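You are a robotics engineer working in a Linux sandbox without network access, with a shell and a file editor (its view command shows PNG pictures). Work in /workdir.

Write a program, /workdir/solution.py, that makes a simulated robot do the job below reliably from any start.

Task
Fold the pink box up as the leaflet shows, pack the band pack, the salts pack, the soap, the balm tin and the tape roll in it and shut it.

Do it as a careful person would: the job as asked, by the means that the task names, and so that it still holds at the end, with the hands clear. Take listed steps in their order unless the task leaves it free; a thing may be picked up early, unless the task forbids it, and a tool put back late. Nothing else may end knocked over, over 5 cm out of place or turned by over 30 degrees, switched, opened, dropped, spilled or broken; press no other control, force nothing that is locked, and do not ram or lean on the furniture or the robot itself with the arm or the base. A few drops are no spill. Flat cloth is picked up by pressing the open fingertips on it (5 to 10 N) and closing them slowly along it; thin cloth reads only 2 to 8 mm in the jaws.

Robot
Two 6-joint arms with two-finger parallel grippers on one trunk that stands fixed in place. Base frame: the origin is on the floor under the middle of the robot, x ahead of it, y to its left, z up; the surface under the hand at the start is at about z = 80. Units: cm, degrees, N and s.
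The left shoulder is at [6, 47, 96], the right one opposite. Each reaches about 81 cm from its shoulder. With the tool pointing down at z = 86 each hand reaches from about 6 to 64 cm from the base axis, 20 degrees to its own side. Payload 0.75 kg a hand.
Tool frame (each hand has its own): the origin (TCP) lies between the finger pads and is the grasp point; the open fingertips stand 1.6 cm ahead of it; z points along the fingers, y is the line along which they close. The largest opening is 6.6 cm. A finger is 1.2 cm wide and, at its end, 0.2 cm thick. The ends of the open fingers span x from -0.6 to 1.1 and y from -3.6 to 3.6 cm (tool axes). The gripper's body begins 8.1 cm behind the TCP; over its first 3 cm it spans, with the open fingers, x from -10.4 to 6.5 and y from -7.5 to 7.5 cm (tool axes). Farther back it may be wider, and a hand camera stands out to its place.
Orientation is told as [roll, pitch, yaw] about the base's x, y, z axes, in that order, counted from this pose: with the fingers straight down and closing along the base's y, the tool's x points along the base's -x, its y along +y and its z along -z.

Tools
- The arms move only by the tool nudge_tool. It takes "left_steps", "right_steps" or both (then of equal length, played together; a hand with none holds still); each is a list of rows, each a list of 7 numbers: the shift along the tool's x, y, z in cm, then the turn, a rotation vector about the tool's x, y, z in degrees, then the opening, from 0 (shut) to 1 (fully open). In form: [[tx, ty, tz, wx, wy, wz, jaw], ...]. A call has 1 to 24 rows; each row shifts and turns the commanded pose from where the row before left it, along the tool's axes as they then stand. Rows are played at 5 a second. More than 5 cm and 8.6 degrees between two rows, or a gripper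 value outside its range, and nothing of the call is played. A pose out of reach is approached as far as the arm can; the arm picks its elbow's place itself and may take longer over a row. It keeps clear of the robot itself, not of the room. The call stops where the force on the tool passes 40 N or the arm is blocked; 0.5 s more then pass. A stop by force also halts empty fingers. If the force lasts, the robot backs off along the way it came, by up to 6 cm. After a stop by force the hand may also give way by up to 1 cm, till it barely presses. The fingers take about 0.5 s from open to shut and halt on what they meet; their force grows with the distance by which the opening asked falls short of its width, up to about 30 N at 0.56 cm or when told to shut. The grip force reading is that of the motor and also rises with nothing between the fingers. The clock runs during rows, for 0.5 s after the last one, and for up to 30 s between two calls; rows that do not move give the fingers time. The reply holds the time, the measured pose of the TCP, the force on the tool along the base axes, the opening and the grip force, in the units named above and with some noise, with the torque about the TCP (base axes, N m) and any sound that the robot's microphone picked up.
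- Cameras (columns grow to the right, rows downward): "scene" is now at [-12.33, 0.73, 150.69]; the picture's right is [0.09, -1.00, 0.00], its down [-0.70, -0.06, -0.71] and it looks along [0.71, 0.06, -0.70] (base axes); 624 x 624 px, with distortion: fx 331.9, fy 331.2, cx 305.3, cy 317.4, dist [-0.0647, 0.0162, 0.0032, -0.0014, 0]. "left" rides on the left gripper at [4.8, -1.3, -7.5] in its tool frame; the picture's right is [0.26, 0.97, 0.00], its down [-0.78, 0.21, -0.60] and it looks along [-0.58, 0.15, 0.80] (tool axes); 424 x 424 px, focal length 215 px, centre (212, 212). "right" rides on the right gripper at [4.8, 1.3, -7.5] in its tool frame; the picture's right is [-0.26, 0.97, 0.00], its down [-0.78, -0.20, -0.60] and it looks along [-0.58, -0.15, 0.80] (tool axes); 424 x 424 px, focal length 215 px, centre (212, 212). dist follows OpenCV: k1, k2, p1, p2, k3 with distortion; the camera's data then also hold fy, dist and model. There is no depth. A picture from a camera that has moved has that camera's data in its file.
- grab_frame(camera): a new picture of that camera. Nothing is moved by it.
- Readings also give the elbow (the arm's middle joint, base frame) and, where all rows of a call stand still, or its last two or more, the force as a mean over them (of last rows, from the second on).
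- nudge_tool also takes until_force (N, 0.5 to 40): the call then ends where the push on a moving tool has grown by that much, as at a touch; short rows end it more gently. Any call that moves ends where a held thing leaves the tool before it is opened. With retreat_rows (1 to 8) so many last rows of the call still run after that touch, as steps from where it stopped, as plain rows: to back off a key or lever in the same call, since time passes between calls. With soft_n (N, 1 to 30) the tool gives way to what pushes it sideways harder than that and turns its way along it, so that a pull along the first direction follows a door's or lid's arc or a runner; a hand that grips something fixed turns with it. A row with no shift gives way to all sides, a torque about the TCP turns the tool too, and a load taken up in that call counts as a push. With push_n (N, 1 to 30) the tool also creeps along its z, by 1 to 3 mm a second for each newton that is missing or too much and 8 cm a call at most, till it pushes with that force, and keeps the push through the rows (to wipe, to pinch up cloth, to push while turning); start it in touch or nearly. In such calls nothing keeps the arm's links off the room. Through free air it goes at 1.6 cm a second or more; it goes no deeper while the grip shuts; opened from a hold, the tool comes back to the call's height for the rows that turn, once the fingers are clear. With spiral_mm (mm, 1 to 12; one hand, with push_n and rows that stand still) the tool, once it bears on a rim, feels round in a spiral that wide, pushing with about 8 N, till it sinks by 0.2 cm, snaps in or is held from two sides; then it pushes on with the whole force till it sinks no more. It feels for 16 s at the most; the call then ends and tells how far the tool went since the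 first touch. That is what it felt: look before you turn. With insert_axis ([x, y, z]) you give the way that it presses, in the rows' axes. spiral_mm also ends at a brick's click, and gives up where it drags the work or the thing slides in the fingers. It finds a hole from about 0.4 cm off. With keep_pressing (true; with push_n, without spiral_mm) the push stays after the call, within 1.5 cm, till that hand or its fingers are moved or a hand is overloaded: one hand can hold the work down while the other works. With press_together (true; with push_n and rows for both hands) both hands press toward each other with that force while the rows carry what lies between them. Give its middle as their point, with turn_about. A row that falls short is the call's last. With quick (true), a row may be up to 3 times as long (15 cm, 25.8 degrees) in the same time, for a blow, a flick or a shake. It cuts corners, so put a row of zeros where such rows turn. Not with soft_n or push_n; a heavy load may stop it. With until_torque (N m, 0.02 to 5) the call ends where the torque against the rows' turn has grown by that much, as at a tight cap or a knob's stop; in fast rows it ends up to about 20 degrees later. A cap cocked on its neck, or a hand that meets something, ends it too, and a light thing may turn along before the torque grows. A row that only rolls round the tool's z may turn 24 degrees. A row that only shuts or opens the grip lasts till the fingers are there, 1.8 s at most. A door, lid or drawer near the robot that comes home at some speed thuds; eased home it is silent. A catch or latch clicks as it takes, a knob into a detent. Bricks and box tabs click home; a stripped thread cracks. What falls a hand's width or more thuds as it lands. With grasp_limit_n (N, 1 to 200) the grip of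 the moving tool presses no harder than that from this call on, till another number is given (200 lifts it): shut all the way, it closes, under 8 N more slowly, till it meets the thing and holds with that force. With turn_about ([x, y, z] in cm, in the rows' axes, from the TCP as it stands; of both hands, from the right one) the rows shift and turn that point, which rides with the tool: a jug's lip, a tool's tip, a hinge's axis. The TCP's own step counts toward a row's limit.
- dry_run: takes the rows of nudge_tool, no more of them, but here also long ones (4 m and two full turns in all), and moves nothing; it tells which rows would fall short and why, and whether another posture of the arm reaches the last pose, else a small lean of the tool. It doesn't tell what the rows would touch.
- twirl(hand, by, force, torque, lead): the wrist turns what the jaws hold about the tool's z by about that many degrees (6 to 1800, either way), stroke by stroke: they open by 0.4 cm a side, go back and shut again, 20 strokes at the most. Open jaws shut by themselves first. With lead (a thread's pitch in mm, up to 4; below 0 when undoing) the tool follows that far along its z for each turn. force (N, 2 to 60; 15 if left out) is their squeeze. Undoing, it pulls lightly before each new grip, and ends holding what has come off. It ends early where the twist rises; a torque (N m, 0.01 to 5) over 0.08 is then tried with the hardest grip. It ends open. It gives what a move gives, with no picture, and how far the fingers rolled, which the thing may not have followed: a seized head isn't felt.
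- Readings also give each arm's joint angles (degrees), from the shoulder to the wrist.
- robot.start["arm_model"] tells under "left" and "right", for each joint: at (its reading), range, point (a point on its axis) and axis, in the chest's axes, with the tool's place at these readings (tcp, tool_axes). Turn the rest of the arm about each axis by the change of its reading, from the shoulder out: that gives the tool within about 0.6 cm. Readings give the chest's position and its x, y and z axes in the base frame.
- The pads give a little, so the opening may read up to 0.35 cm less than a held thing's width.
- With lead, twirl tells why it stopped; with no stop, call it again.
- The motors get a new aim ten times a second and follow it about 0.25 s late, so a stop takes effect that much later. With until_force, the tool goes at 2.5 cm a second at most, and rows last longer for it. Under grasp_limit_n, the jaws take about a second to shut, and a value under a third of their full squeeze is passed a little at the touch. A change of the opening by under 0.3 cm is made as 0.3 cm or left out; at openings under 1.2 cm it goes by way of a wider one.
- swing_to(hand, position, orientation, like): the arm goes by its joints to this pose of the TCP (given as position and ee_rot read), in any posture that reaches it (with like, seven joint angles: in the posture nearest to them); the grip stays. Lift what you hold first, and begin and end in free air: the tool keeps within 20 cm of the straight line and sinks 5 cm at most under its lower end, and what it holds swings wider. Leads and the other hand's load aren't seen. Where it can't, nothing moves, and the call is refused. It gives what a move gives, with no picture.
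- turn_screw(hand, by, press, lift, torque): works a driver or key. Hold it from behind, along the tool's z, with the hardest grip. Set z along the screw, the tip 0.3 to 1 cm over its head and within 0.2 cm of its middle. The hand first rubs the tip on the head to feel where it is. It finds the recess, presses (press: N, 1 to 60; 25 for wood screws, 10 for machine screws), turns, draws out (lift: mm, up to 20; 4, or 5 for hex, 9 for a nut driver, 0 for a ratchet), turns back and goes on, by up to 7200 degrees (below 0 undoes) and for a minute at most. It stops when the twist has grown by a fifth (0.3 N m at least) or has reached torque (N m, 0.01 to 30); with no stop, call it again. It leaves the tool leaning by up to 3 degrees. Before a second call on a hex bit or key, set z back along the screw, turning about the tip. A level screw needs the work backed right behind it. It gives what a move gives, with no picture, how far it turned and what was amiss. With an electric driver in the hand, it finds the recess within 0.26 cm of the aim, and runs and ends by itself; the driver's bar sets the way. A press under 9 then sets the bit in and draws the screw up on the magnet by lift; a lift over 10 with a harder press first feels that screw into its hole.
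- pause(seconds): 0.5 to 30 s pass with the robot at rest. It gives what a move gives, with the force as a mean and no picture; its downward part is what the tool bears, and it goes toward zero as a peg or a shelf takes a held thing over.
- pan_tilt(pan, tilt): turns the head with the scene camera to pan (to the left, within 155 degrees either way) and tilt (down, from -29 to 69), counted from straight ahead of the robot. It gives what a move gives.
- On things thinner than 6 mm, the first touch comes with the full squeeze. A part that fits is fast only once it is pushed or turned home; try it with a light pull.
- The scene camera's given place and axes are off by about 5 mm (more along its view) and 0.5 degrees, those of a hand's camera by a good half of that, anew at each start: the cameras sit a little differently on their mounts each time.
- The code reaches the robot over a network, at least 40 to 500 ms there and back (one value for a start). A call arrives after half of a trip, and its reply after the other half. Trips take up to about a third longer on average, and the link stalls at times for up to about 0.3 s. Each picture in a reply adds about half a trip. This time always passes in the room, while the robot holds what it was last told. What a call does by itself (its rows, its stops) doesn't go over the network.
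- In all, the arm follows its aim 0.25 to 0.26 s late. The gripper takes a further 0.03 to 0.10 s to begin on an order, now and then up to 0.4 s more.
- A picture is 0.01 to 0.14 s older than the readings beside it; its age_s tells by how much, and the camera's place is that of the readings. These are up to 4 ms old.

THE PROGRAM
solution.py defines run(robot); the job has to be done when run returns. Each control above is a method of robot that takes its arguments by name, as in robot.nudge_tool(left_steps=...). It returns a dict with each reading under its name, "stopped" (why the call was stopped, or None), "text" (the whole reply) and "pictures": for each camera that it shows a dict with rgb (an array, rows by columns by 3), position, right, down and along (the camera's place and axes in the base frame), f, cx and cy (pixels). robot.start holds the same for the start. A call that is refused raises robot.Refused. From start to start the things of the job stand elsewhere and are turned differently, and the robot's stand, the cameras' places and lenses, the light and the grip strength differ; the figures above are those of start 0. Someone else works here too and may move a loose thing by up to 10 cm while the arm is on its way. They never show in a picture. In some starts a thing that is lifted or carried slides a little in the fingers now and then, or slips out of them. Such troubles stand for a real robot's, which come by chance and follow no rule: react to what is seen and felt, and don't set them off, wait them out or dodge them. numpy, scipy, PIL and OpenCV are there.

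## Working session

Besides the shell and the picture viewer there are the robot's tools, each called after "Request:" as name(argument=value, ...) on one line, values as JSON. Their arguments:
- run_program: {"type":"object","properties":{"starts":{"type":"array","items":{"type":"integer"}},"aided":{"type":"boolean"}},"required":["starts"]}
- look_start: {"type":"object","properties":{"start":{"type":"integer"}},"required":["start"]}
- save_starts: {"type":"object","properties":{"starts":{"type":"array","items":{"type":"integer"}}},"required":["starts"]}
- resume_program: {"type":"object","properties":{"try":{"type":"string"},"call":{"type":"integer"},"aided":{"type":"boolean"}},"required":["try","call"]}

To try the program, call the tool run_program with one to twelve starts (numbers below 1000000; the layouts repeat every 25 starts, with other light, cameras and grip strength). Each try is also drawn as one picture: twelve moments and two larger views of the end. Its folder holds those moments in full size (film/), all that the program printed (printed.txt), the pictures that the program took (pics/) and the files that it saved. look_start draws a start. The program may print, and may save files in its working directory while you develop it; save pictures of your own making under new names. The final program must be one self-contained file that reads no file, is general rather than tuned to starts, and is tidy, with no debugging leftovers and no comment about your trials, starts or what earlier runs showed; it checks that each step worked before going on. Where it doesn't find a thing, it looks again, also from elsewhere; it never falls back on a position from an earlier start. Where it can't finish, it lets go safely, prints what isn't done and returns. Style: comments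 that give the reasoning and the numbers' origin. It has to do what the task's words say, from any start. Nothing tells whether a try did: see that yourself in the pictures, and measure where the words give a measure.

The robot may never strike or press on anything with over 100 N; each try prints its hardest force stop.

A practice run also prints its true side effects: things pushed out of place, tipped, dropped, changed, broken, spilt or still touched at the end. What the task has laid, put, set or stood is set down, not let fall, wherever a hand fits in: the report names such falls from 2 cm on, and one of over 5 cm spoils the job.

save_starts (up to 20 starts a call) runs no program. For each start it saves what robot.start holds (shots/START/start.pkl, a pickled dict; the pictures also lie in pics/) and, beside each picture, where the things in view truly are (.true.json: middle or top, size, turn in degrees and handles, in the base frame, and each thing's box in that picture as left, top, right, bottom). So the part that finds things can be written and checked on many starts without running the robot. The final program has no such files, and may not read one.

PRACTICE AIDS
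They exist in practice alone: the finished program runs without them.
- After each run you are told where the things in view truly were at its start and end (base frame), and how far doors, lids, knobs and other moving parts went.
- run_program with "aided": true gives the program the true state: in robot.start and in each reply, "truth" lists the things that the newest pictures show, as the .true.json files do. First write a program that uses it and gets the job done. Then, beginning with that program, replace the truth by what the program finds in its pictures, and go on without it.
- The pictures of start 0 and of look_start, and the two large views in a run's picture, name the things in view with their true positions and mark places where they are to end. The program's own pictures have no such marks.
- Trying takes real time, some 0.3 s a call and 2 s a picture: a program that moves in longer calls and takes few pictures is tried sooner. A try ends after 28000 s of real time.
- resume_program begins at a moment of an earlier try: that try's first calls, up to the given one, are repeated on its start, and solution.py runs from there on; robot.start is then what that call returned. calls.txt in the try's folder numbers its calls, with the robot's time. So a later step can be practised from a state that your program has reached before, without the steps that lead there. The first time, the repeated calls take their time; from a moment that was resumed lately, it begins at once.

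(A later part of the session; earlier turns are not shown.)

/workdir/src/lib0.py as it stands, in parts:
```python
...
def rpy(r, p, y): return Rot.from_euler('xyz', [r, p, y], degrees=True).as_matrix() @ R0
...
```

View /workdir/v/a.png

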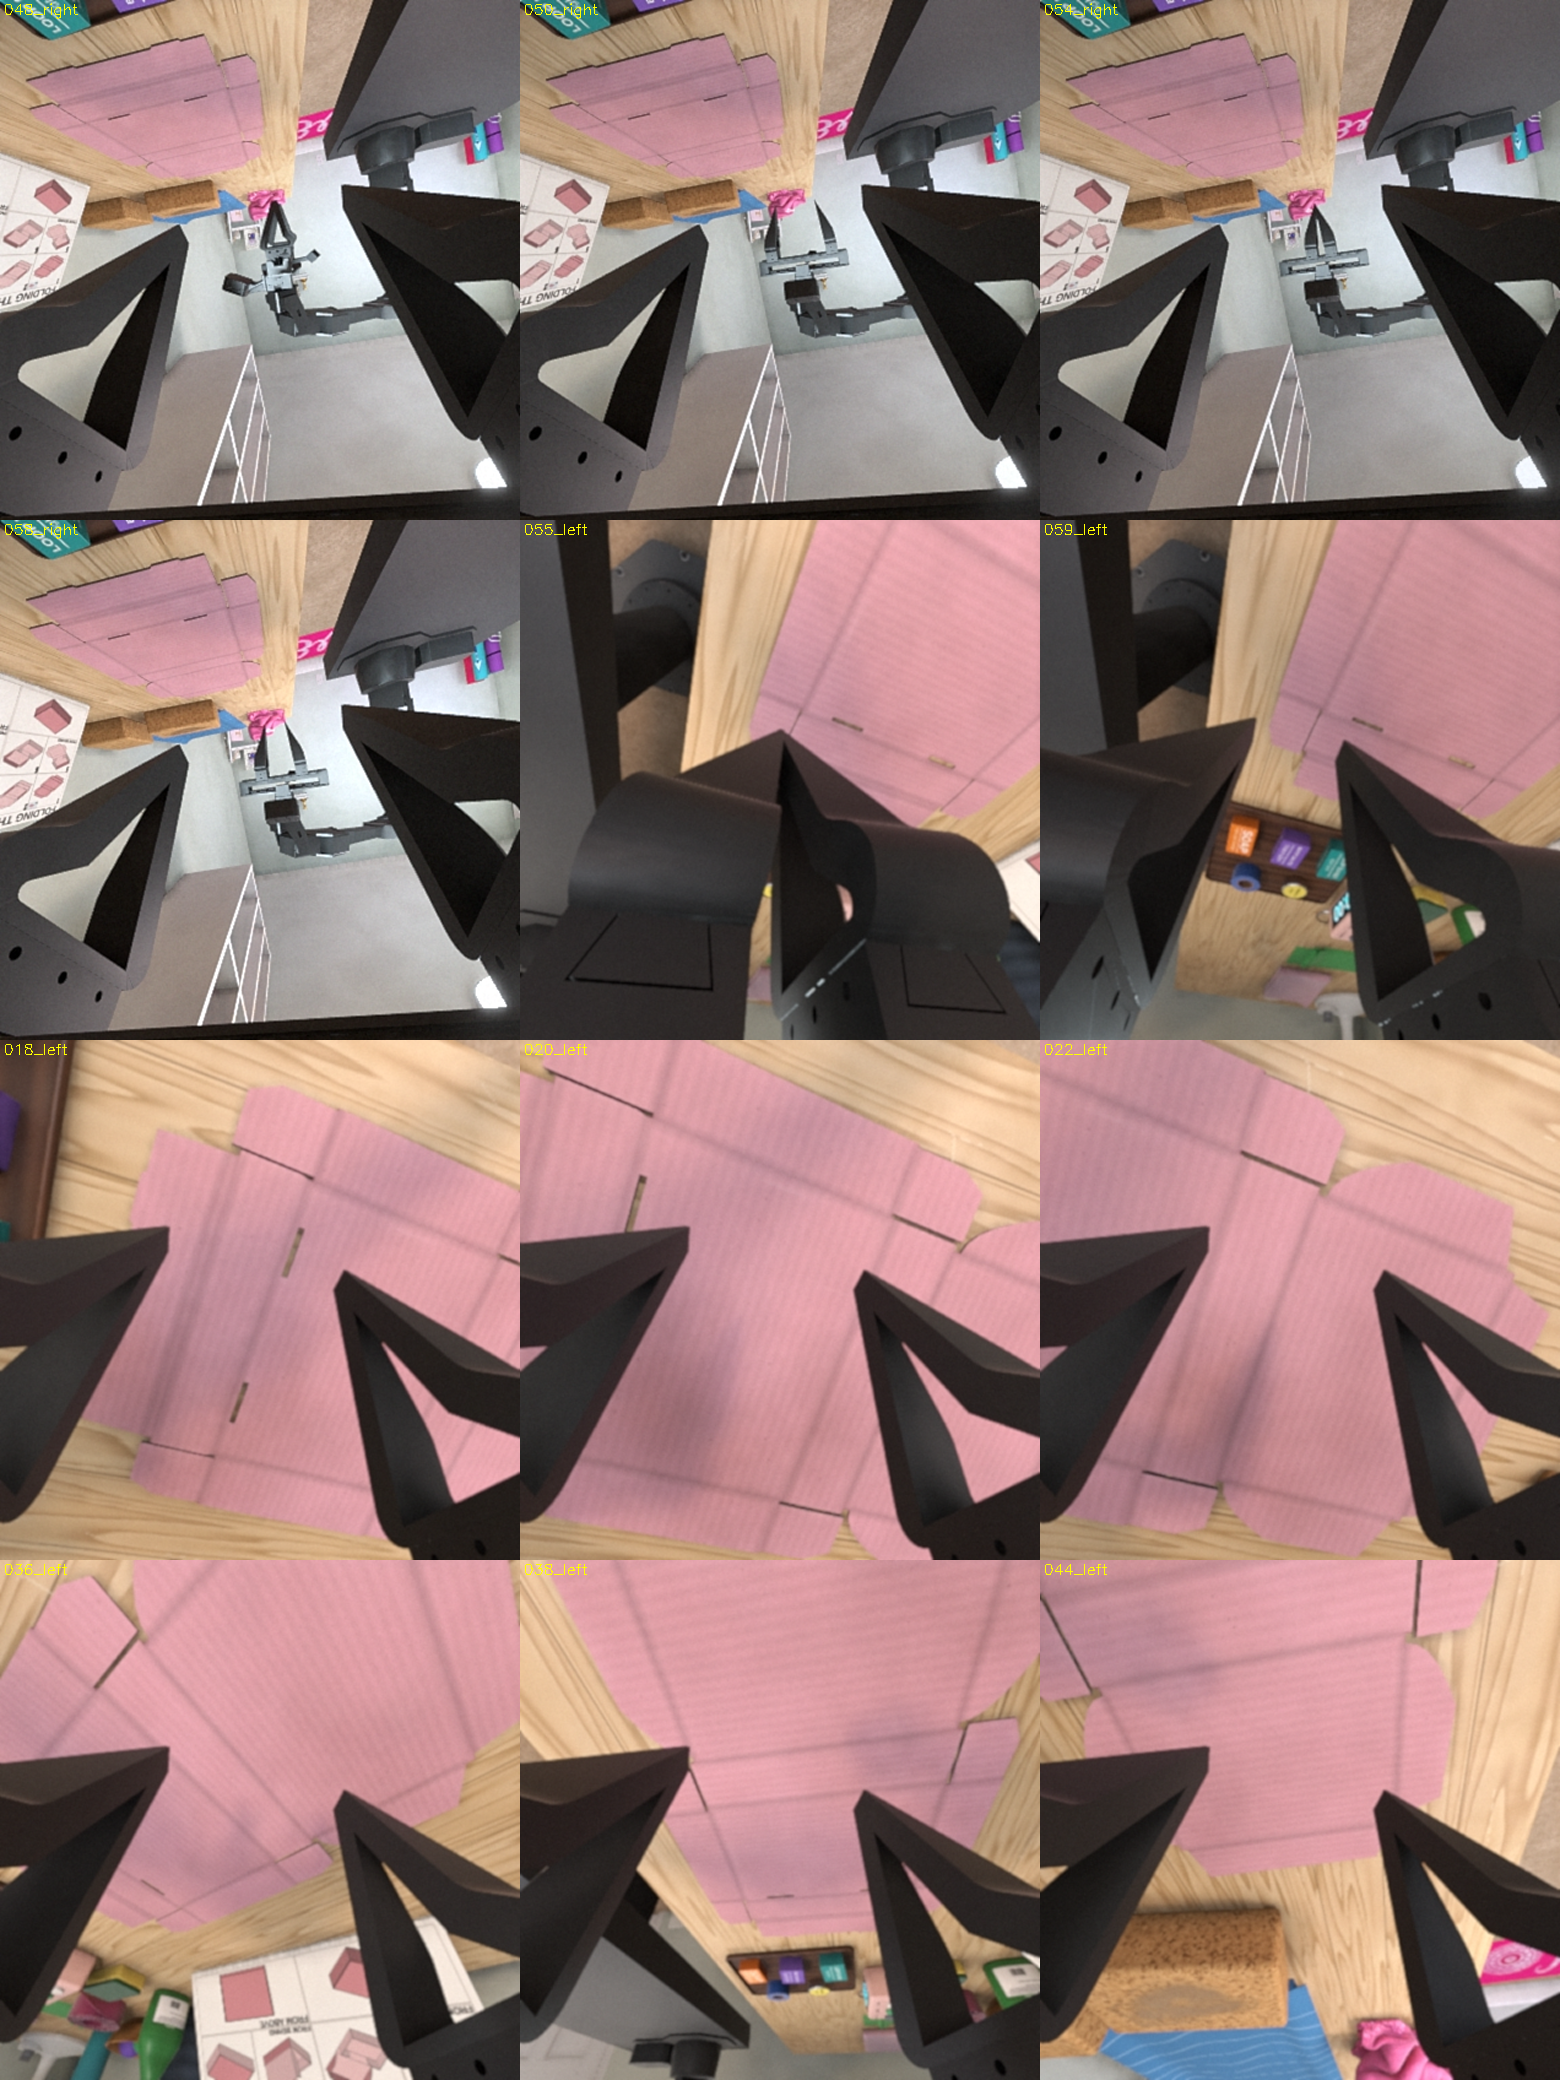

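```bash
cd /workdir; cat > rect.py <<'EOF'
import pickle,cv2,numpy as np
from scipy.spatial.transform import Rotation as Rot
from scipy.optimize import least_squares
np.set_printoptions(precision=2,suppress=True,linewidth=200)
L=pickle.load(open('runs/004_start16/log.pkl','rb'))
T={}
for l in L:
    for d in l[1]['truth']: T[d['name']]=d
c=np.array([49.6,24.3,80.0]); a=np.radians(-3.0)
print([(k,T[k].get('centre'),T[k].get('pivot'),T[k].get('axis'),T[k].get('handles')) for k in T if 'lid' in k or 'tuck' in k or 'flap' in k or 'right' in k])
Rb=Rot.from_euler('z',a).as_matrix()
S=20
def rect(p,Rc,pc,z=0.3):
    X,Y=np.meshgrid(np.arange(-18,18,1/S),np.arange(34,-21,-1/S))
    P=np.stack([X,Y,X*0+z],-1)@Rb.T+c
    q=(P-pc)@Rc
    u=(q[...,0]/q[...,2]*215+212).astype('f4'); v=(q[...,1]/q[...,2]*215+212).astype('f4')
    u[q[...,2]<0]=-9
    return cv2.remap(p['rgb'][...,::-1],u,v,cv2.INTER_CUBIC)
if __name__=='__main__':
  ims=[]
  for i in (5,6,7,8):
    p=L[i][1]['pictures']['left']
    Rc=np.stack([p['right'],p['down'],p['along']],1)
    im=rect(p,Rc,p['position'])
    for x in (-11.15,11.15,-16.05,16.05): cv2.line(im,(int((x+18)*S),0),(int((x+18)*S),2000),(255,0,0),1)
    for y in (-8.17,8.15,13.06,-13.07): cv2.line(im,(0,int((34-y)*S)),(2000,int((34-y)*S)),(255,0,0),1)
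    ims.append(im)
  cv2.imwrite('v/a.png',cv2.resize(np.hstack(ims),None,fx=.65,fy=.65,interpolation=cv2.INTER_AREA))
EOF
python3 rect.py
```

```text
[('pink box right side', [63.2, 23.6, 80.1], [60.7, 23.7, 80.1], [-0.05, -1.0, 0.0], None), ('pink box right back ear', [63.7, 34.2, 80.1], [63.6, 31.4, 80.1], [1.0, -0.05, 0.0], [[63.4, 36.3, 80.1]]), ('pink box right front ear', [62.6, 12.9, 80.1], [62.8, 15.8, 80.1], [-1.0, 0.05, 0.0], [[62.1, 10.6, 80.1]]), ('pink box right lid wing', [63.3, 44.7, 80.1], [61.3, 44.5, 80.1], [-0.05, -1.0, 0.0], [[64.7, 45.7, 80.1]]), ('pink box lid', [50.7, 45.0, 80.1], [50.3, 37.4, 80.1], [1.0, -0.05, 0.0], None), ('pink box left lid wing', [38.1, 46.0, 80.1], [40.0, 45.6, 80.1], [0.05, 1.0, 0.0], [[36.8, 47.2, 80.1]]), ('pink box lid flap', [51.2, 54.7, 80.1], [51.1, 52.6, 80.1], [1.0, -0.05, 0.0], [[51.2, 55.9, 80.1]])]
```

View /workdir/v/a.png

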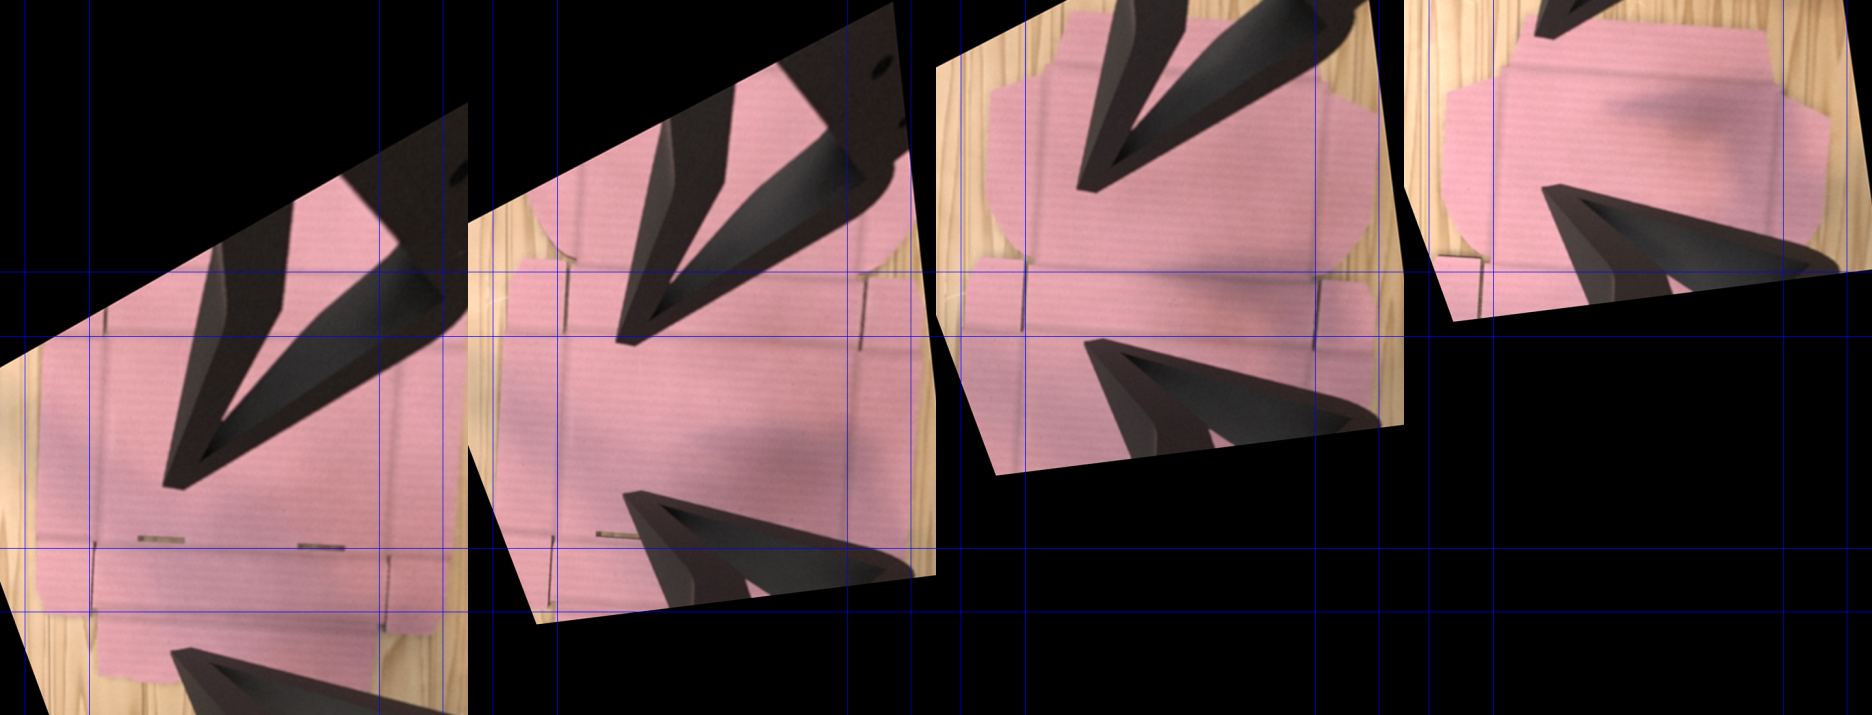

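```bash
cd /workdir; cat > rect2.py <<'EOF'
from rect import *
from scipy.ndimage import map_coordinates, gaussian_filter
lines=[((s*11.15,-7.5),(s*11.15,7.5)) for s in (1,-1)]+[((-10,y),(10,y)) for y in (8.15,13.06,28.35)]+[((-3.5,-8.17),(3.5,-8.17))]+[((s*10.75,14),(s*10.75,27.5)) for s in (1,-1)]+[((s*11.7,y),(s*15.5,y)) for s in (1,-1) for y in (7.82,-7.82)]+[((-10,-13.4),(10,-13.4))]
def fit(p):
    Rc=np.stack([p['right'],p['down'],p['along']],1); pc=p['position'].copy()
    u_,_,vt=np.linalg.svd(Rc); Rc=u_@vt
    R1,p1=Rc.copy(),pc.copy()
    g=gaussian_filter(p['rgb'].astype(float).sum(2),.6)
    def proj(P,Rc,pc):
        q=((P@Rb.T+c)-pc)@Rc
        return q[...,:2]/q[...,2:]*215+212
    for w in (1.4,1.0,.6,.4,.3):
        obs=[]
        for A,B in lines:
            A,B=np.array(A),np.array(B); d=(B-A)/np.linalg.norm(B-A); n=np.array([-d[1],d[0]])
            for t in np.arange(.5,np.linalg.norm(B-A)-.4,1.):
                o=np.arange(-w-.5,w+.5,.02)
                Q=A+d*(t+np.linspace(-.5,.5,9))[:,None,None]+n*o[None,:,None]
                uv=proj(np.dstack([Q,Q[...,0]*0+.3]),Rc,pc)
                if uv.min()<2 or uv.max()>421: continue
                v=map_coordinates(g,[uv[...,1],uv[...,0]],order=1)
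                if v.min()<330: continue
                v=gaussian_filter(v.mean(0),4)
                k=20; r=(v[:-2*k]+v[2*k:])/2-v[k:-k]
                j=r.argmax()
                if r[j]>8 and 0<j<len(r)-1: obs.append((uv[4,j+k],A,n))
        uv=np.array([o[0] for o in obs]);A=np.array([o[1] for o in obs]);n=np.array([o[2] for o in obs])
        def res(x):
            R=Rot.from_rotvec(x[:3]).as_matrix()@Rc; pp=pc+x[3:]
            d=np.c_[(uv-212)/215,np.ones(len(uv))]@R.T
            P=(pp+d*((80.3-pp[2])/d[:,2:])-c)@Rb
            return np.r_[((P[:,:2]-A)*n).sum(1),x[:3]*.3,x[3:]*.02]
        s=least_squares(res,np.zeros(6),loss='cauchy',f_scale=w/6)
        Rc=Rot.from_rotvec(s.x[:3]).as_matrix()@Rc; pc=pc+s.x[3:]
    off=np.array([4.8,-1.3,-7.5])
    print(len(uv),np.median(abs(s.fun)).round(3),'rot err',np.degrees(Rot.from_matrix(Rc@R1.T).as_rotvec()),'cam',pc-p1,'tcp',(pc+Rc@np.array([0,0,0])+Rc@(np.array([[.26,.97,0],[-.78,.21,-.6],[-.58,.15,.8]])@-off))-(p1+R1@(np.array([[.26,.97,0],[-.78,.21,-.6],[-.58,.15,.8]])@-off)))
    return Rc,pc
ims=[]
for i in (5,6,7,8,9,10,12,13,14,15,16):
    p=L[i][1]['pictures']['left']
    print(i,L[i][0]['left_position'],L[i][0]['left_ee_rot'],end=' ')
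    Rc,pc=fit(p)
    im=rect(p,Rc,pc).astype(float)
    m=cv2.erode((im.sum(2)>300).astype('u1'),np.ones((7,7)))
    if i in (5,6,7,8,9,10): ims.append(np.where(m[...,None],im,np.nan))
    if i==5: im5=im
im=np.nan_to_num(np.nanmedian(ims,0)).astype('u1')
im=cv2.resize(im,None,fx=1.6,fy=1.6,interpolation=cv2.INTER_CUBIC); S2=32
for x in range(-18,18):
    for y in range(-21,34):
        cv2.circle(im,(int((x+18)*S2),int((34-y)*S2)),3 if x%5==0 and y%5==0 else 1,(255,0,0),-1)
        if x%5==0 and y%5==0: cv2.putText(im,f'{x},{y}',(int((x+18)*S2)+3,int((34-y)*S2)-3),0,.4,(0,0,0))
cv2.imwrite('v/a.png',im)
EOF
python3 rect2.py 2>&1 | grep -v Warn
```

```text
  im=np.nan_to_num(np.nanmedian(ims,0)).astype('u1')
[('pink box right side', [63.2, 23.6, 80.1], [60.7, 23.7, 80.1], [-0.05, -1.0, 0.0], None), ('pink box right back ear', [63.7, 34.2, 80.1], [63.6, 31.4, 80.1], [1.0, -0.05, 0.0], [[63.4, 36.3, 80.1]]), ('pink box right front ear', [62.6, 12.9, 80.1], [62.8, 15.8, 80.1], [-1.0, 0.05, 0.0], [[62.1, 10.6, 80.1]]), ('pink box right lid wing', [63.3, 44.7, 80.1], [61.3, 44.5, 80.1], [-0.05, -1.0, 0.0], [[64.7, 45.7, 80.1]]), ('pink box lid', [50.7, 45.0, 80.1], [50.3, 37.4, 80.1], [1.0, -0.05, 0.0], None), ('pink box left lid wing', [38.1, 46.0, 80.1], [40.0, 45.6, 80.1], [0.05, 1.0, 0.0], [[36.8, 47.2, 80.1]]), ('pink box lid flap', [51.2, 54.7, 80.1], [51.1, 52.6, 80.1], [1.0, -0.05, 0.0], [[51.2, 55.9, 80.1]])]
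5 [45.16, 14.08, 90.27] [-0.2, 24.8, -0.1] 69 0.018 rot err [-0.97  1.03  3.02] cam [0.09 0.25 0.27] tcp [-0.13  0.15  0.23]
6 [44.92, 25.68, 88.64] [0.3, 27.1, 0.0] 71 0.02 rot err [-0.81  0.73  3.63] cam [ 0.07 -0.02  0.2 ] tcp [-0.12 -0.09  0.18]
7 [44.96, 37.55, 88.83] [-0.4, 27.2, -0.3] 82 0.019 rot err [-1.04 -0.27  3.86] cam [-0.21  0.05  0.04] tcp [-0.25 -0.05  0.03]
8 [44.79, 49.56, 88.68] [-1.2, 27.1, -0.6] 48 0.014 rot err [-1.28 -0.7   3.72] cam [-0.23  0.07 -0.07] tcp [-0.19 -0.07 -0.08]
9 [55.83, 45.95, 89.73] [-0.7, 20.1, -0.1] 44 0.01 rot err [-2.21 -0.01  3.11] cam [ 0.07  0.46 -0.08] tcp [ 0.02  0.23 -0.12]
10 [56.07, 30.81, 89.94] [-0.5, 20.2, -0.1] 45 0.02 rot err [-1.36  0.62  2.53] cam [0.17 0.31 0.09] tcp [0.03 0.18 0.04]
12 [45.22, 45.8, 102.6] [-1.0, 16.2, -0.5] 83 0.02 rot err [-2.08 -0.87  3.23] cam [-0.45  0.31 -0.09] tcp [-0.38  0.14 -0.09]
13 [47.81, 41.99, 93.83] [-1.5, 0.4, -59.4] 93 0.021 rot err [-2.48 -0.02  3.97] cam [-0.01  0.18 -0.24] tcp [ 0.24  0.09 -0.08]
14 [47.81, 41.88, 93.7] [-0.9, -1.3, -119.6] 91 0.02 rot err [-2.64 -0.19  4.16] cam [-0.12  0.35 -0.2 ] tcp [ 0.28 -0.08  0.03]
15 [47.79, 41.89, 93.7] [-0.6, 1.4, -0.4] 66 0.017 rot err [-2.73 -0.18  3.97] cam [-0.13  0.24  0.02] tcp [-0.18  0.2  -0.02]
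16 [47.79, 41.9, 93.7] [1.0, 1.2, 59.7] 55 0.017 rot err [-3.06  0.78  4.14] cam [0.39 0.34 0.35] tcp [-0.05 -0.01  0.1 ]
```

View /workdir/v/a.png

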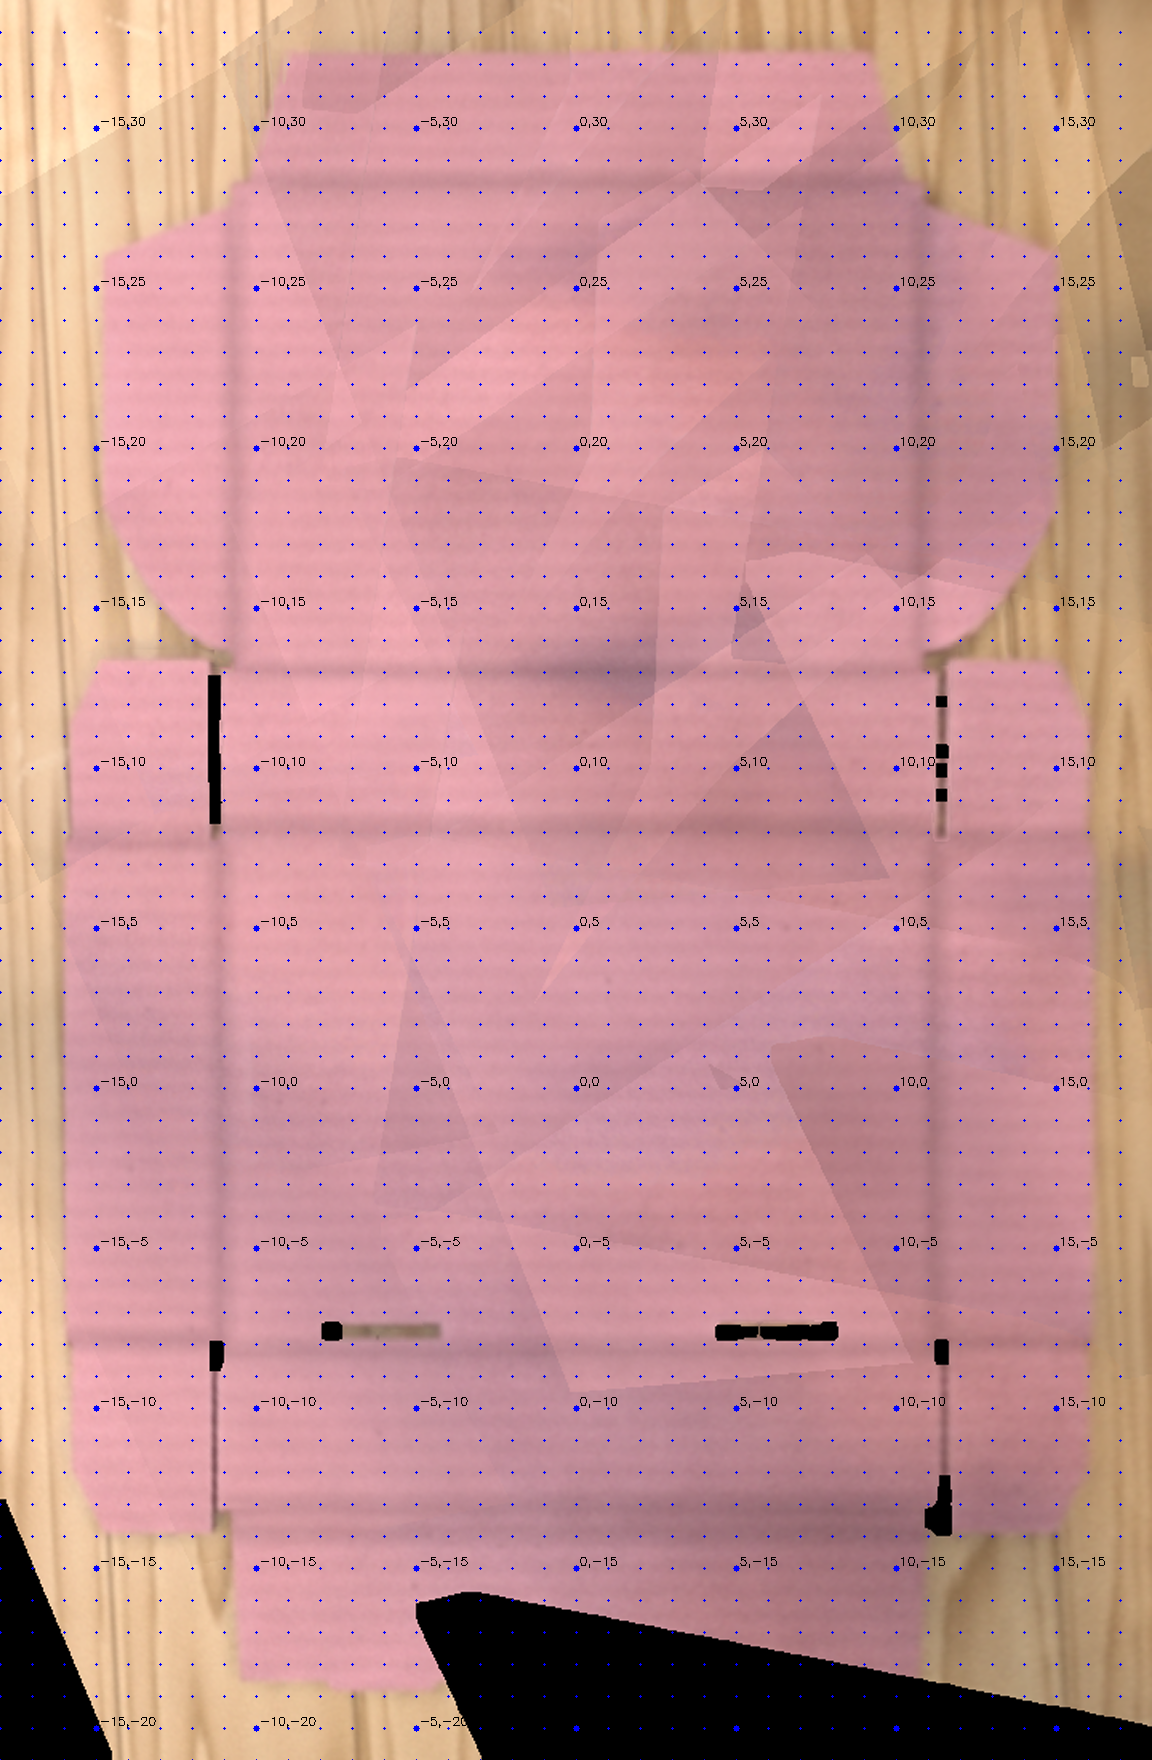

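```bash
cd /workdir
cat > src/e3.py <<'EOF'
def run(robot):
    b = B(robot)
    log=[]
    def go(*a,**k):
        r=b.go(*a,**k); log.append((a[0],b.cmd[a[0]],{k:v for k,v in r.items() if k not in('truth','pictures')}))
    go('right', [35,-30,110], rpy(0,0,0))
    go('left', [40,30,92], rpy(0,0,0))
    rng=np.random.default_rng(0)
    for base,e in (([40,30,92],[0,0,0]),([54,28,92],[0,-10,-90]),([32,35,90],[30,0,-60])):
        p=np.array(base,float); R=rpy(*e); go('left',p,R)
        for ax in range(3):
            for d in (.5,.5,.5,1,-.5,-.5,-.5,-.5,-.5,-1):
                p=p.copy(); p[ax]+=d; go('left',p,R)
        for ax in range(3):
            for d in (2,2,2,-2,-2,-2):
                R=Rot.from_rotvec(np.eye(3)[ax]*d,degrees=True).as_matrix()@R; go('left',p,R)
    r=robot.pause(seconds=3); log.append(('left',b.cmd['left'],{k:v for k,v in r.items() if k not in('truth','pictures')}))
    # press on the blank's floor, step by step
    go('left',[47,25,85],rpy(0,0,0),jaw=0)
    for z in (83,82.5,82,81.5,81,80.5,80,79.5,79,79.5,80,80.5,81,81.5,82,82.5,83,84):
        go('left',[47,25,z])
    pickle.dump((robot.start['arm_model'],log),open('log.pkl','wb'))
    print('\n'*60)
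EOF
cat src/lib0.py src/e3.py > solution.py
```

```text
(no output)
```

Request:
run_program(starts=[16])

```text
start 16: the program ran to its end; ended at 155 s after 169 calls; force stops 0; side effects: none; picture: runs/005_start16/film.png
truly, at the start (base frame, cm): pink box middle [49.6, 24.3, 80.1], turned -3.0 degrees; band pack middle [48.5, -4.4, 81.5], turned -87.0 degrees; pink box inside top [49.6, 24.5, 80.3], turned -3.0 degrees; salts pack middle [41.1, -4.2, 81.6], turned -94.0 degrees; soap middle [33.8, -4.3, 81.3], turned -88.0 degrees; balm tin middle [45.0, -14.2, 81.3], turned -90.0 degrees; tape roll middle [36.5, -14.2, 81.6], turned -90.0 degrees; dark goods tray middle [41.0, -9.0, 80.5], turned -90.0 degrees; add key middle [58.1, -10.5, 85.9], slid to -0.0 (shut 0.0, open 0.2); start key middle [58.1, -14.5, 85.9], slid to -0.0 (shut 0.0, open 0.2); pink box left front ear middle [35.4, 14.3, 80.1], turned to -0.0 degrees (shut 90.0, open 0.0); pink box left side middle [36.0, 25.0, 80.1], turned to 0.0 degrees (shut 90.0, open 0.0); clear key middle [58.1, -18.5, 85.9], slid to -0.0 (shut 0.0, open 0.2); hold timer middle [57.5, -14.5, 82.9], turned -90.0 degrees; pink box left back ear middle [36.6, 35.6, 80.1], turned to 0.0 degrees (shut 90.0, open 0.0); strap ring middle [54.7, -24.5, 80.2], turned 0.0 degrees
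truly, at the end (base frame, cm): pink box middle [49.5, 24.3, 80.2], turned -3.0 degrees; band pack middle [48.5, -4.4, 81.5], turned -87.0 degrees; pink box inside top [49.5, 24.5, 80.3], turned -3.0 degrees; salts pack middle [41.1, -4.2, 81.6], turned -94.0 degrees; soap middle [33.8, -4.3, 81.3], turned -88.0 degrees; balm tin middle [45.0, -14.2, 81.3], turned -90.0 degrees; tape roll middle [36.5, -14.2, 81.6], turned -90.0 degrees; pink box left side middle [35.9, 25.1, 80.2], turned to 0.0 degrees (shut 90.0, open 0.0); pink box back wall middle [50.1, 34.9, 80.2], turned to -0.0 degrees (shut 90.0, open 0.0); pink box front wall middle [48.9, 13.7, 80.2], turned to 0.0 degrees (shut 90.0, open 0.0); pink box wall top middle [48.8, 10.9, 80.2], turned to -0.0 degrees (shut 90.0, open 0.0); pink box left back ear middle [36.5, 35.6, 80.2], turned to 0.0 degrees (shut 90.0, open 0.0); pink box left front ear middle [35.4, 14.3, 80.2], turned to 0.0 degrees (shut 90.0, open 0.0); middle bench drawer middle [50.0, 25.0, 66.8], slid to 0.0 (shut 0.0, open 36.0); pink box right side middle [63.1, 23.6, 80.2], turned to 0.0 degrees (shut 90.0, open 0.0); pink box inner wall middle [48.6, 8.2, 80.2], turned to -0.0 degrees (shut 90.0, open 0.0)
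truly, parts that move: add key slides from 0 (shut) to 2 (open) mm: -0 at the start, -0 to -0 on the way, -0 at the end; start key slides from 0 (shut) to 2 (open) mm: -0 at the start, -0 to -0 on the way, -0 at the end; pink box left front ear turns from 90 (shut) to 0 (open) degrees: -0 at the start, -0 to -0 on the way, 0 at the end; pink box left side turns from 90 (shut) to 0 (open) degrees: 0 at the start, 0 to 0 on the way, 0 at the end; clear key slides from 0 (shut) to 2 (open) mm: -0 at the start, -0 to -0 on the way, -0 at the end; pink box left back ear turns from 90 (shut) to 0 (open) degrees: 0 at the start, 0 to 0 on the way, 0 at the end; pink box front wall turns from 90 (shut) to 0 (open) degrees: -0 at the start, -0 to -0 on the way, 0 at the end; pink box wall top turns from 90 (shut) to 0 (open) degrees: -0 at the start, -0 to -0 on the way, -0 at the end
t 133.2 0.53
left cmd [47. 25. 85.] [0. 0. 0.] meas [46.75 24.86 85.25] [-0.2 -0.3 -0.6] F [-8.7, 4.8, 0.3] stop None pics [] t 139.3 1.7
left cmd [47. 25. 83.] [0. 0. 0.] meas [47.05 24.65 83.62] [-0.5 -0.4 -0.4] F [0.8, -0.5, 4.5] stop None pics [] t 140.1 0.5
left cmd [47.  25.  82.5] [0. 0. 0.] meas [47.07 24.63 83.07] [-0.5 -0.4 -0.4] F [0.9, -0.5, 3.8] stop None pics [] t 140.9 0.51
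left cmd [47. 25. 82.] [0. 0. 0.] meas [47.13 24.6  82.55] [-0.5 -0.5 -0.4] F [0.6, -1.2, 3.6] stop None pics [] t 141.8 0.51
left cmd [47.  25.  81.5] [0. 0. 0.] meas [47.06 24.62 82.03] [-0.5 -0.4 -0.4] F [0.5, -1.3, 3.5] stop None pics [] t 142.6 0.53
left cmd [47. 25. 81.] [0. 0. 0.] meas [47.1  24.63 81.82] [-0.6 -0.5 -0.4] F [-0.6, -0.1, 9.4] stop None pics [] t 143.6 1.0
left cmd [47.  25.  80.5] [0. 0. 0.] meas [47.19 24.57 81.81] [-0.7 -0.7 -0.3] F [-2.4, 0.0, 16.4] stop None pics [] t 144.5 1.45
left cmd [47. 25. 80.] [0. 0. 0.] meas [47.32 24.51 81.79] [-1.  -1.1 -0.3] F [-3.5, 1.5, 23.0] stop None pics [] t 145.5 1.68
left cmd [47.  25.  79.5] [0. 0. 0.] meas [47.43 24.45 81.81] [-1.2 -1.5 -0.3] F [-4.0, 1.2, 31.4] stop None pics [] t 146.3 1.13
left cmd [47. 25. 79.] [0. 0. 0.] meas [47.52 24.42 81.8 ] [-1.4 -1.8 -0.2] F [-7.3, 3.0, 36.6] stop None pics [] t 147.2 1.04
left cmd [47.  25.  79.5] [0. 0. 0.] meas [47.56 24.39 81.81] [-1.5 -1.9 -0.2] F [-6.2, 3.0, 30.1] stop None pics [] t 148.0 0.99
left cmd [47. 25. 80.] [0. 0. 0.] meas [47.55 24.39 81.82] [-1.5 -1.9 -0.2] F [-5.2, 1.8, 21.0] stop None pics [] t 148.9 0.98
left cmd [47.  25.  80.5] [0. 0. 0.] meas [47.53 24.39 81.83] [-1.5 -1.9 -0.2] F [-0.3, 0.2, 14.3] stop None pics [] t 149.7 1.11
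left cmd [47. 25. 81.] [0. 0. 0.] meas [47.37 24.45 81.83] [-1.3 -1.4 -0.2] F [-0.6, 0.1, 7.7] stop None pics [] t 150.6 1.27
left cmd [47.  25.  81.5] [0. 0. 0.] meas [47.13 24.58 81.83] [-0.9 -0.6 -0.2] F [-1.7, 1.3, 1.3] stop None pics [] t 151.4 1.47
left cmd [47. 25. 82.] [0. 0. 0.] meas [46.86 24.72 81.84] [-0.5  0.1 -0.2] F [-2.9, 0.8, 0.2] stop None pics [] t 152.2 1.54
left cmd [47.  25.  82.5] [0. 0. 0.] meas [46.65 24.86 81.83] [-0.2  0.7 -0.2] F [-2.9, 1.0, -2.3] stop None pics [] t 153.1 1.37
left cmd [47. 25. 83.] [0. 0. 0.] meas [46.44 24.97 81.84] [ 0.2  1.3 -0.2] F [-2.8, 0.7, -3.9] stop None pics [] t 153.9 0.93
left cmd [47. 25. 84.] [0. 0. 0.] meas [46.37 25.   82.35] [ 0.4  1.8 -0.2] F [-1.4, 0.0, -6.0] stop None pics [] t 154.8 0.59
```

```bash
cd /workdir; cat > src/kin.py <<'EOF'
def rot(v):
    """Rotation matrix of a rotation vector in radians."""
    a = math.sqrt(v[0] * v[0] + v[1] * v[1] + v[2] * v[2])
    if a < 1e-12:
        return np.eye(3)
    x, y, z = v[0] / a, v[1] / a, v[2] / a
    c, s = math.cos(a), math.sin(a)
    k = 1 - c
    return np.array([[c + x * x * k, x * y * k - z * s, x * z * k + y * s],
                     [x * y * k + z * s, c + y * y * k, y * z * k - x * s],
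                     [x * z * k - y * s, y * z * k + x * s, c + z * z * k]])
def rotvec(R):
    return Rotation.from_matrix(R).as_rotvec()
def orthonormal(R):
    u, _, vt = np.linalg.svd(R)
    return u @ vt
MOVING = [0, 1, 3, 4, 5, 6]
class Chain:
    def __init__(self, model, chest):
        self.at = np.radians(np.array(model['at'])[MOVING])
        self.range = np.radians(np.array(model['range'])[MOVING])
        self.point = np.array(model['point'])[MOVING] + chest
        self.axis = np.array(model['axis'])[MOVING]
        self.axis /= np.linalg.norm(self.axis, axis=1)[:, None]
        self.tcp = np.array(model['tcp']) + chest
        self.R = orthonormal(np.array(model['tool_axes']).T)
    def forward(self, q):
        R, t = np.eye(3), np.zeros(3)
        axes, points = [], []
        for a, p, d in zip(self.axis, self.point, q - self.at):
            axes.append(R @ a); points.append(R @ p + t)
            Ri = rot(a * d)
            R, t = R @ Ri, R @ (p - Ri @ p) + t
        tcp = R @ self.tcp + t
        axes = np.array(axes)
        return tcp, R @ self.R, np.vstack([np.cross(axes, tcp - np.array(points)).T, axes.T])
    def inverse(self, p, R, q):
        q = q.copy()
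        for _ in range(40):
            p1, R1, J = self.forward(q)
            e = np.r_[p - p1, 20 * rotvec(R @ R1.T)]
            if np.abs(e).max() < 1e-3: break
            J[3:] *= 20
            d = np.linalg.solve(J.T @ J + .3 * np.eye(6), J.T @ e)
            q += d * min(1, .4 / np.abs(d).max())
        return q, np.linalg.norm(e)
EOF
cat > idn.py <<'EOF'
import math,numpy as np,pickle
from scipy.spatial.transform import Rotation
exec(open('src/lib0.py').read()); exec(open('src/kin.py').read())
M,L=pickle.load(open('runs/005_start16/log.pkl','rb'))
C=Chain(M['left'],np.array([0,0,96.]))
D=[];TT=[];E=[]
for h,(p,R),r in L[1:]:
    q=np.radians(np.array(r['left_joint angles'])[MOVING])
    p1,R1,J=C.forward(q)
    qm,_=C.inverse(np.array(r['left_position']),rpy(*r['left_ee_rot']),q)
    qc,e=C.inverse(p,R,q)
    J[:3]/=100
    tau=J.T@np.r_[r['left_force'],r['left_ft_torque']]
    D.append(np.degrees(qc-qm));TT.append(tau);E.append(np.r_[p1-r['left_position'],np.degrees(q)])
D=np.array(D);TT=np.array(TT);E=np.array(E)
print(abs(E[:,:3]).max(0))
import matplotlib; matplotlib.use('Agg'); import matplotlib.pyplot as plt
f,ax=plt.subplots(6,2,figsize=(15,12),width_ratios=[3,1])
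for j in range(6):
    ax[j,0].plot(D[:,j],'.-'); ax[j,0].grid(); a=ax[j,0].twinx(); a.plot(E[:,3+j],'r',lw=.5); ax[j,1].plot(D[:,j],TT[:,j],'.'); ax[j,1].grid()
    print(j,np.polyfit(np.radians(D[:,j]),TT[:,j],1))
plt.tight_layout();plt.savefig('v/a.png',dpi=90)
EOF
python3 idn.py
```

```text
[0.05 0.06 0.07]Traceback (most recent call last):
  File "/workdir/idn.py", line 17, in <module>
    import matplotlib; matplotlib.use('Agg'); import matplotlib.pyplot as plt
    ^^^^^^^^^^^^^^^^^
ModuleNotFoundError: No module named 'matplotlib'
```

```bash
cd /workdir; cat > plot.py <<'EOF'
import cv2,numpy as np
def panel(series,w=900,h=170,title='',xy=None):
    im=np.full((h,w,3),255,'u1')
    cols=[(200,0,0),(0,0,200),(0,140,0),(0,140,200),(150,0,150),(0,0,0)]
    ys=np.concatenate([np.ravel(s) for s in series]); lo,hi=np.nanmin(ys),np.nanmax(ys); hi+=1e-9
    f=lambda y:int(h-8-(y-lo)/(hi-lo)*(h-16))
    if lo<0<hi: cv2.line(im,(0,f(0)),(w,f(0)),(190,190,190))
    for s,c in zip(series,cols):
        x=np.arange(len(s)) if xy is None else np.array(xy)
        X=(45+(x-x.min())/(np.ptp(x)+1e-9)*(w-50)).astype(int)
        for i in range(len(s)):
            if np.isnan(s[i]): continue
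            cv2.circle(im,(X[i],f(s[i])),1,c,-1)
            if i and xy is None and not np.isnan(s[i-1]): cv2.line(im,(X[i-1],f(s[i-1])),(X[i],f(s[i])),c)
    cv2.putText(im,f'{hi:.2f}',(0,12),0,.4,(0,0,0));cv2.putText(im,f'{lo:.2f}',(0,h-4),0,.4,(0,0,0));cv2.putText(im,title,(w//2,12),0,.4,(0,0,0))
    im[-1]=0
    return im
EOF
python3 - <<'EOF'
s=open('idn.py').read().split('import matplotlib')[0]
exec(s)
from plot import *
rows=[]
for j in range(6):
    dq=np.r_[0,np.clip(np.diff(E[:,3+j]),-1,1)]
    rows.append(np.hstack([panel([D[:,j],dq],1100,title=f'j{j} cmd-meas, dq'),panel([TT[:,j]],300,xy=D[:,j])]))
    print(j,np.polyfit(np.radians(D[:,j]),TT[:,j],1))
cv2.imwrite('v/a.png',np.vstack(rows))
EOF
```

```text
[0.05 0.06 0.07]
0 [-62.78   0.06]
1 [-70.85  -0.6 ]
2 [-288.44   -0.15]
3 [12.74  0.07]
4 [76.67 -0.12]
5 [-2.09  0.  ]
```

View /workdir/v/a.png

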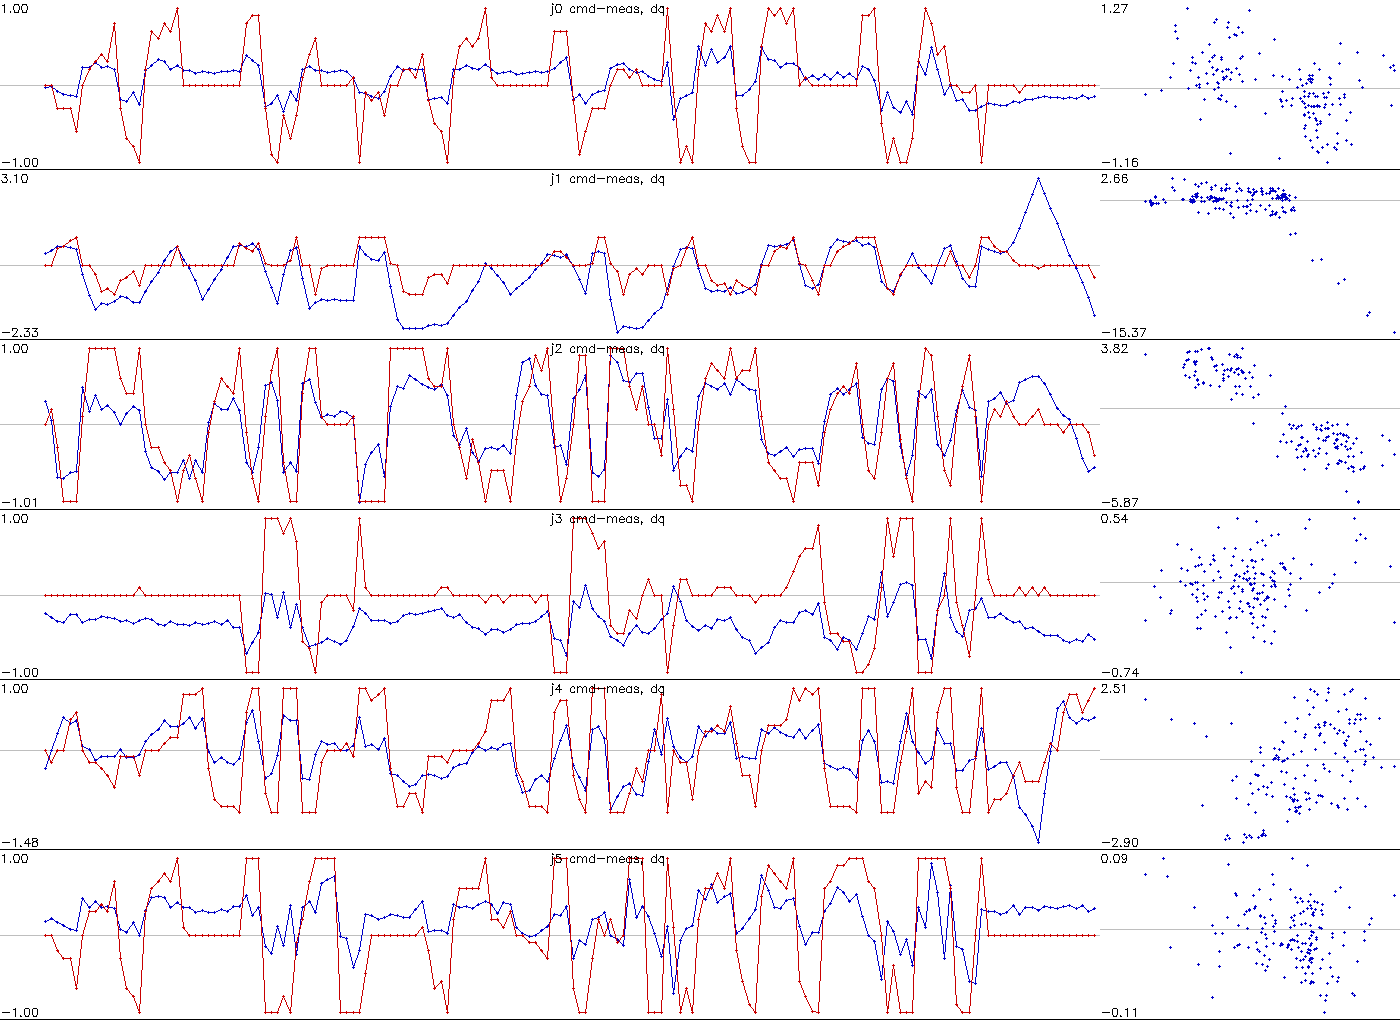

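```bash
cd /workdir; python3 - <<'EOF'
import pickle,cv2,numpy as np
from scipy.spatial.transform import Rotation as Rot
np.set_printoptions(precision=4,suppress=True,linewidth=200)
out=[]
for h in ('left','right'):
    A=[];m=[]
    for i in range(25):
        s=pickle.load(open(f'shots/{i}/start.pkl','rb'))
        p=s['pictures'][h]
        R=Rot.from_euler('xyz',s[h+'_ee_rot'],degrees=True).as_matrix()@np.diag([-1,1,-1])
        A.append(np.r_[R.T@(p['position']-s[h+'_position']),R.T@p['right'],R.T@p['down'],R.T@p['along'],p['f'],p['cx'],s[h+'_grip_width']])
        m.append(p['rgb'])
    print(h,np.mean(A,0),'\n',np.std(A,0))
    im=np.median(m,0).astype('u1')[...,::-1]
    c=cv2.resize(im[130:260,90:340],None,fx=5,fy=5,interpolation=cv2.INTER_CUBIC)
    c=(255*(c/255)**.6).astype('u1')
    out.append(c)
L=pickle.load(open('runs/004_start16/log.pkl','rb'))
for i in (10,-3,-1):
    im=L[i][1]['pictures']['left']['rgb'][...,::-1]
    print(L[i][0]['left_grip_width'])
    out.append((255*(cv2.resize(im[130:260,90:340],None,fx=5,fy=5,interpolation=cv2.INTER_CUBIC)/255)**.6).astype('u1'))
cv2.imwrite('v/a.png',cv2.resize(np.vstack([np.hstack(out[:2]),np.hstack([out[2],out[4]])]),None,fx=.7,fy=.7,interpolation=cv2.INTER_AREA))
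EOF
```

```text
left [  4.8252  -1.3184  -7.4468   0.2563   0.9666   0.0002  -0.7757   0.2057  -0.5966  -0.5767   0.1527   0.8025 215.     212.       6.5992] 
 [0.0265 0.0183 0.021  0.0011 0.0003 0.001  0.0005 0.0011 0.0007 0.0007 0.0008 0.0005 0.     0.     0.0074]
right [  4.7809   1.2481  -7.5404  -0.256    0.9667  -0.0001  -0.7758  -0.2055  -0.5966  -0.5768  -0.1527   0.8025 215.     212.       6.5992] 
 [0.0172 0.014  0.0161 0.0011 0.0003 0.001  0.0005 0.0012 0.0007 0.0007 0.0009 0.0005 0.     0.     0.0074]
6.61
0.0
3.3
```

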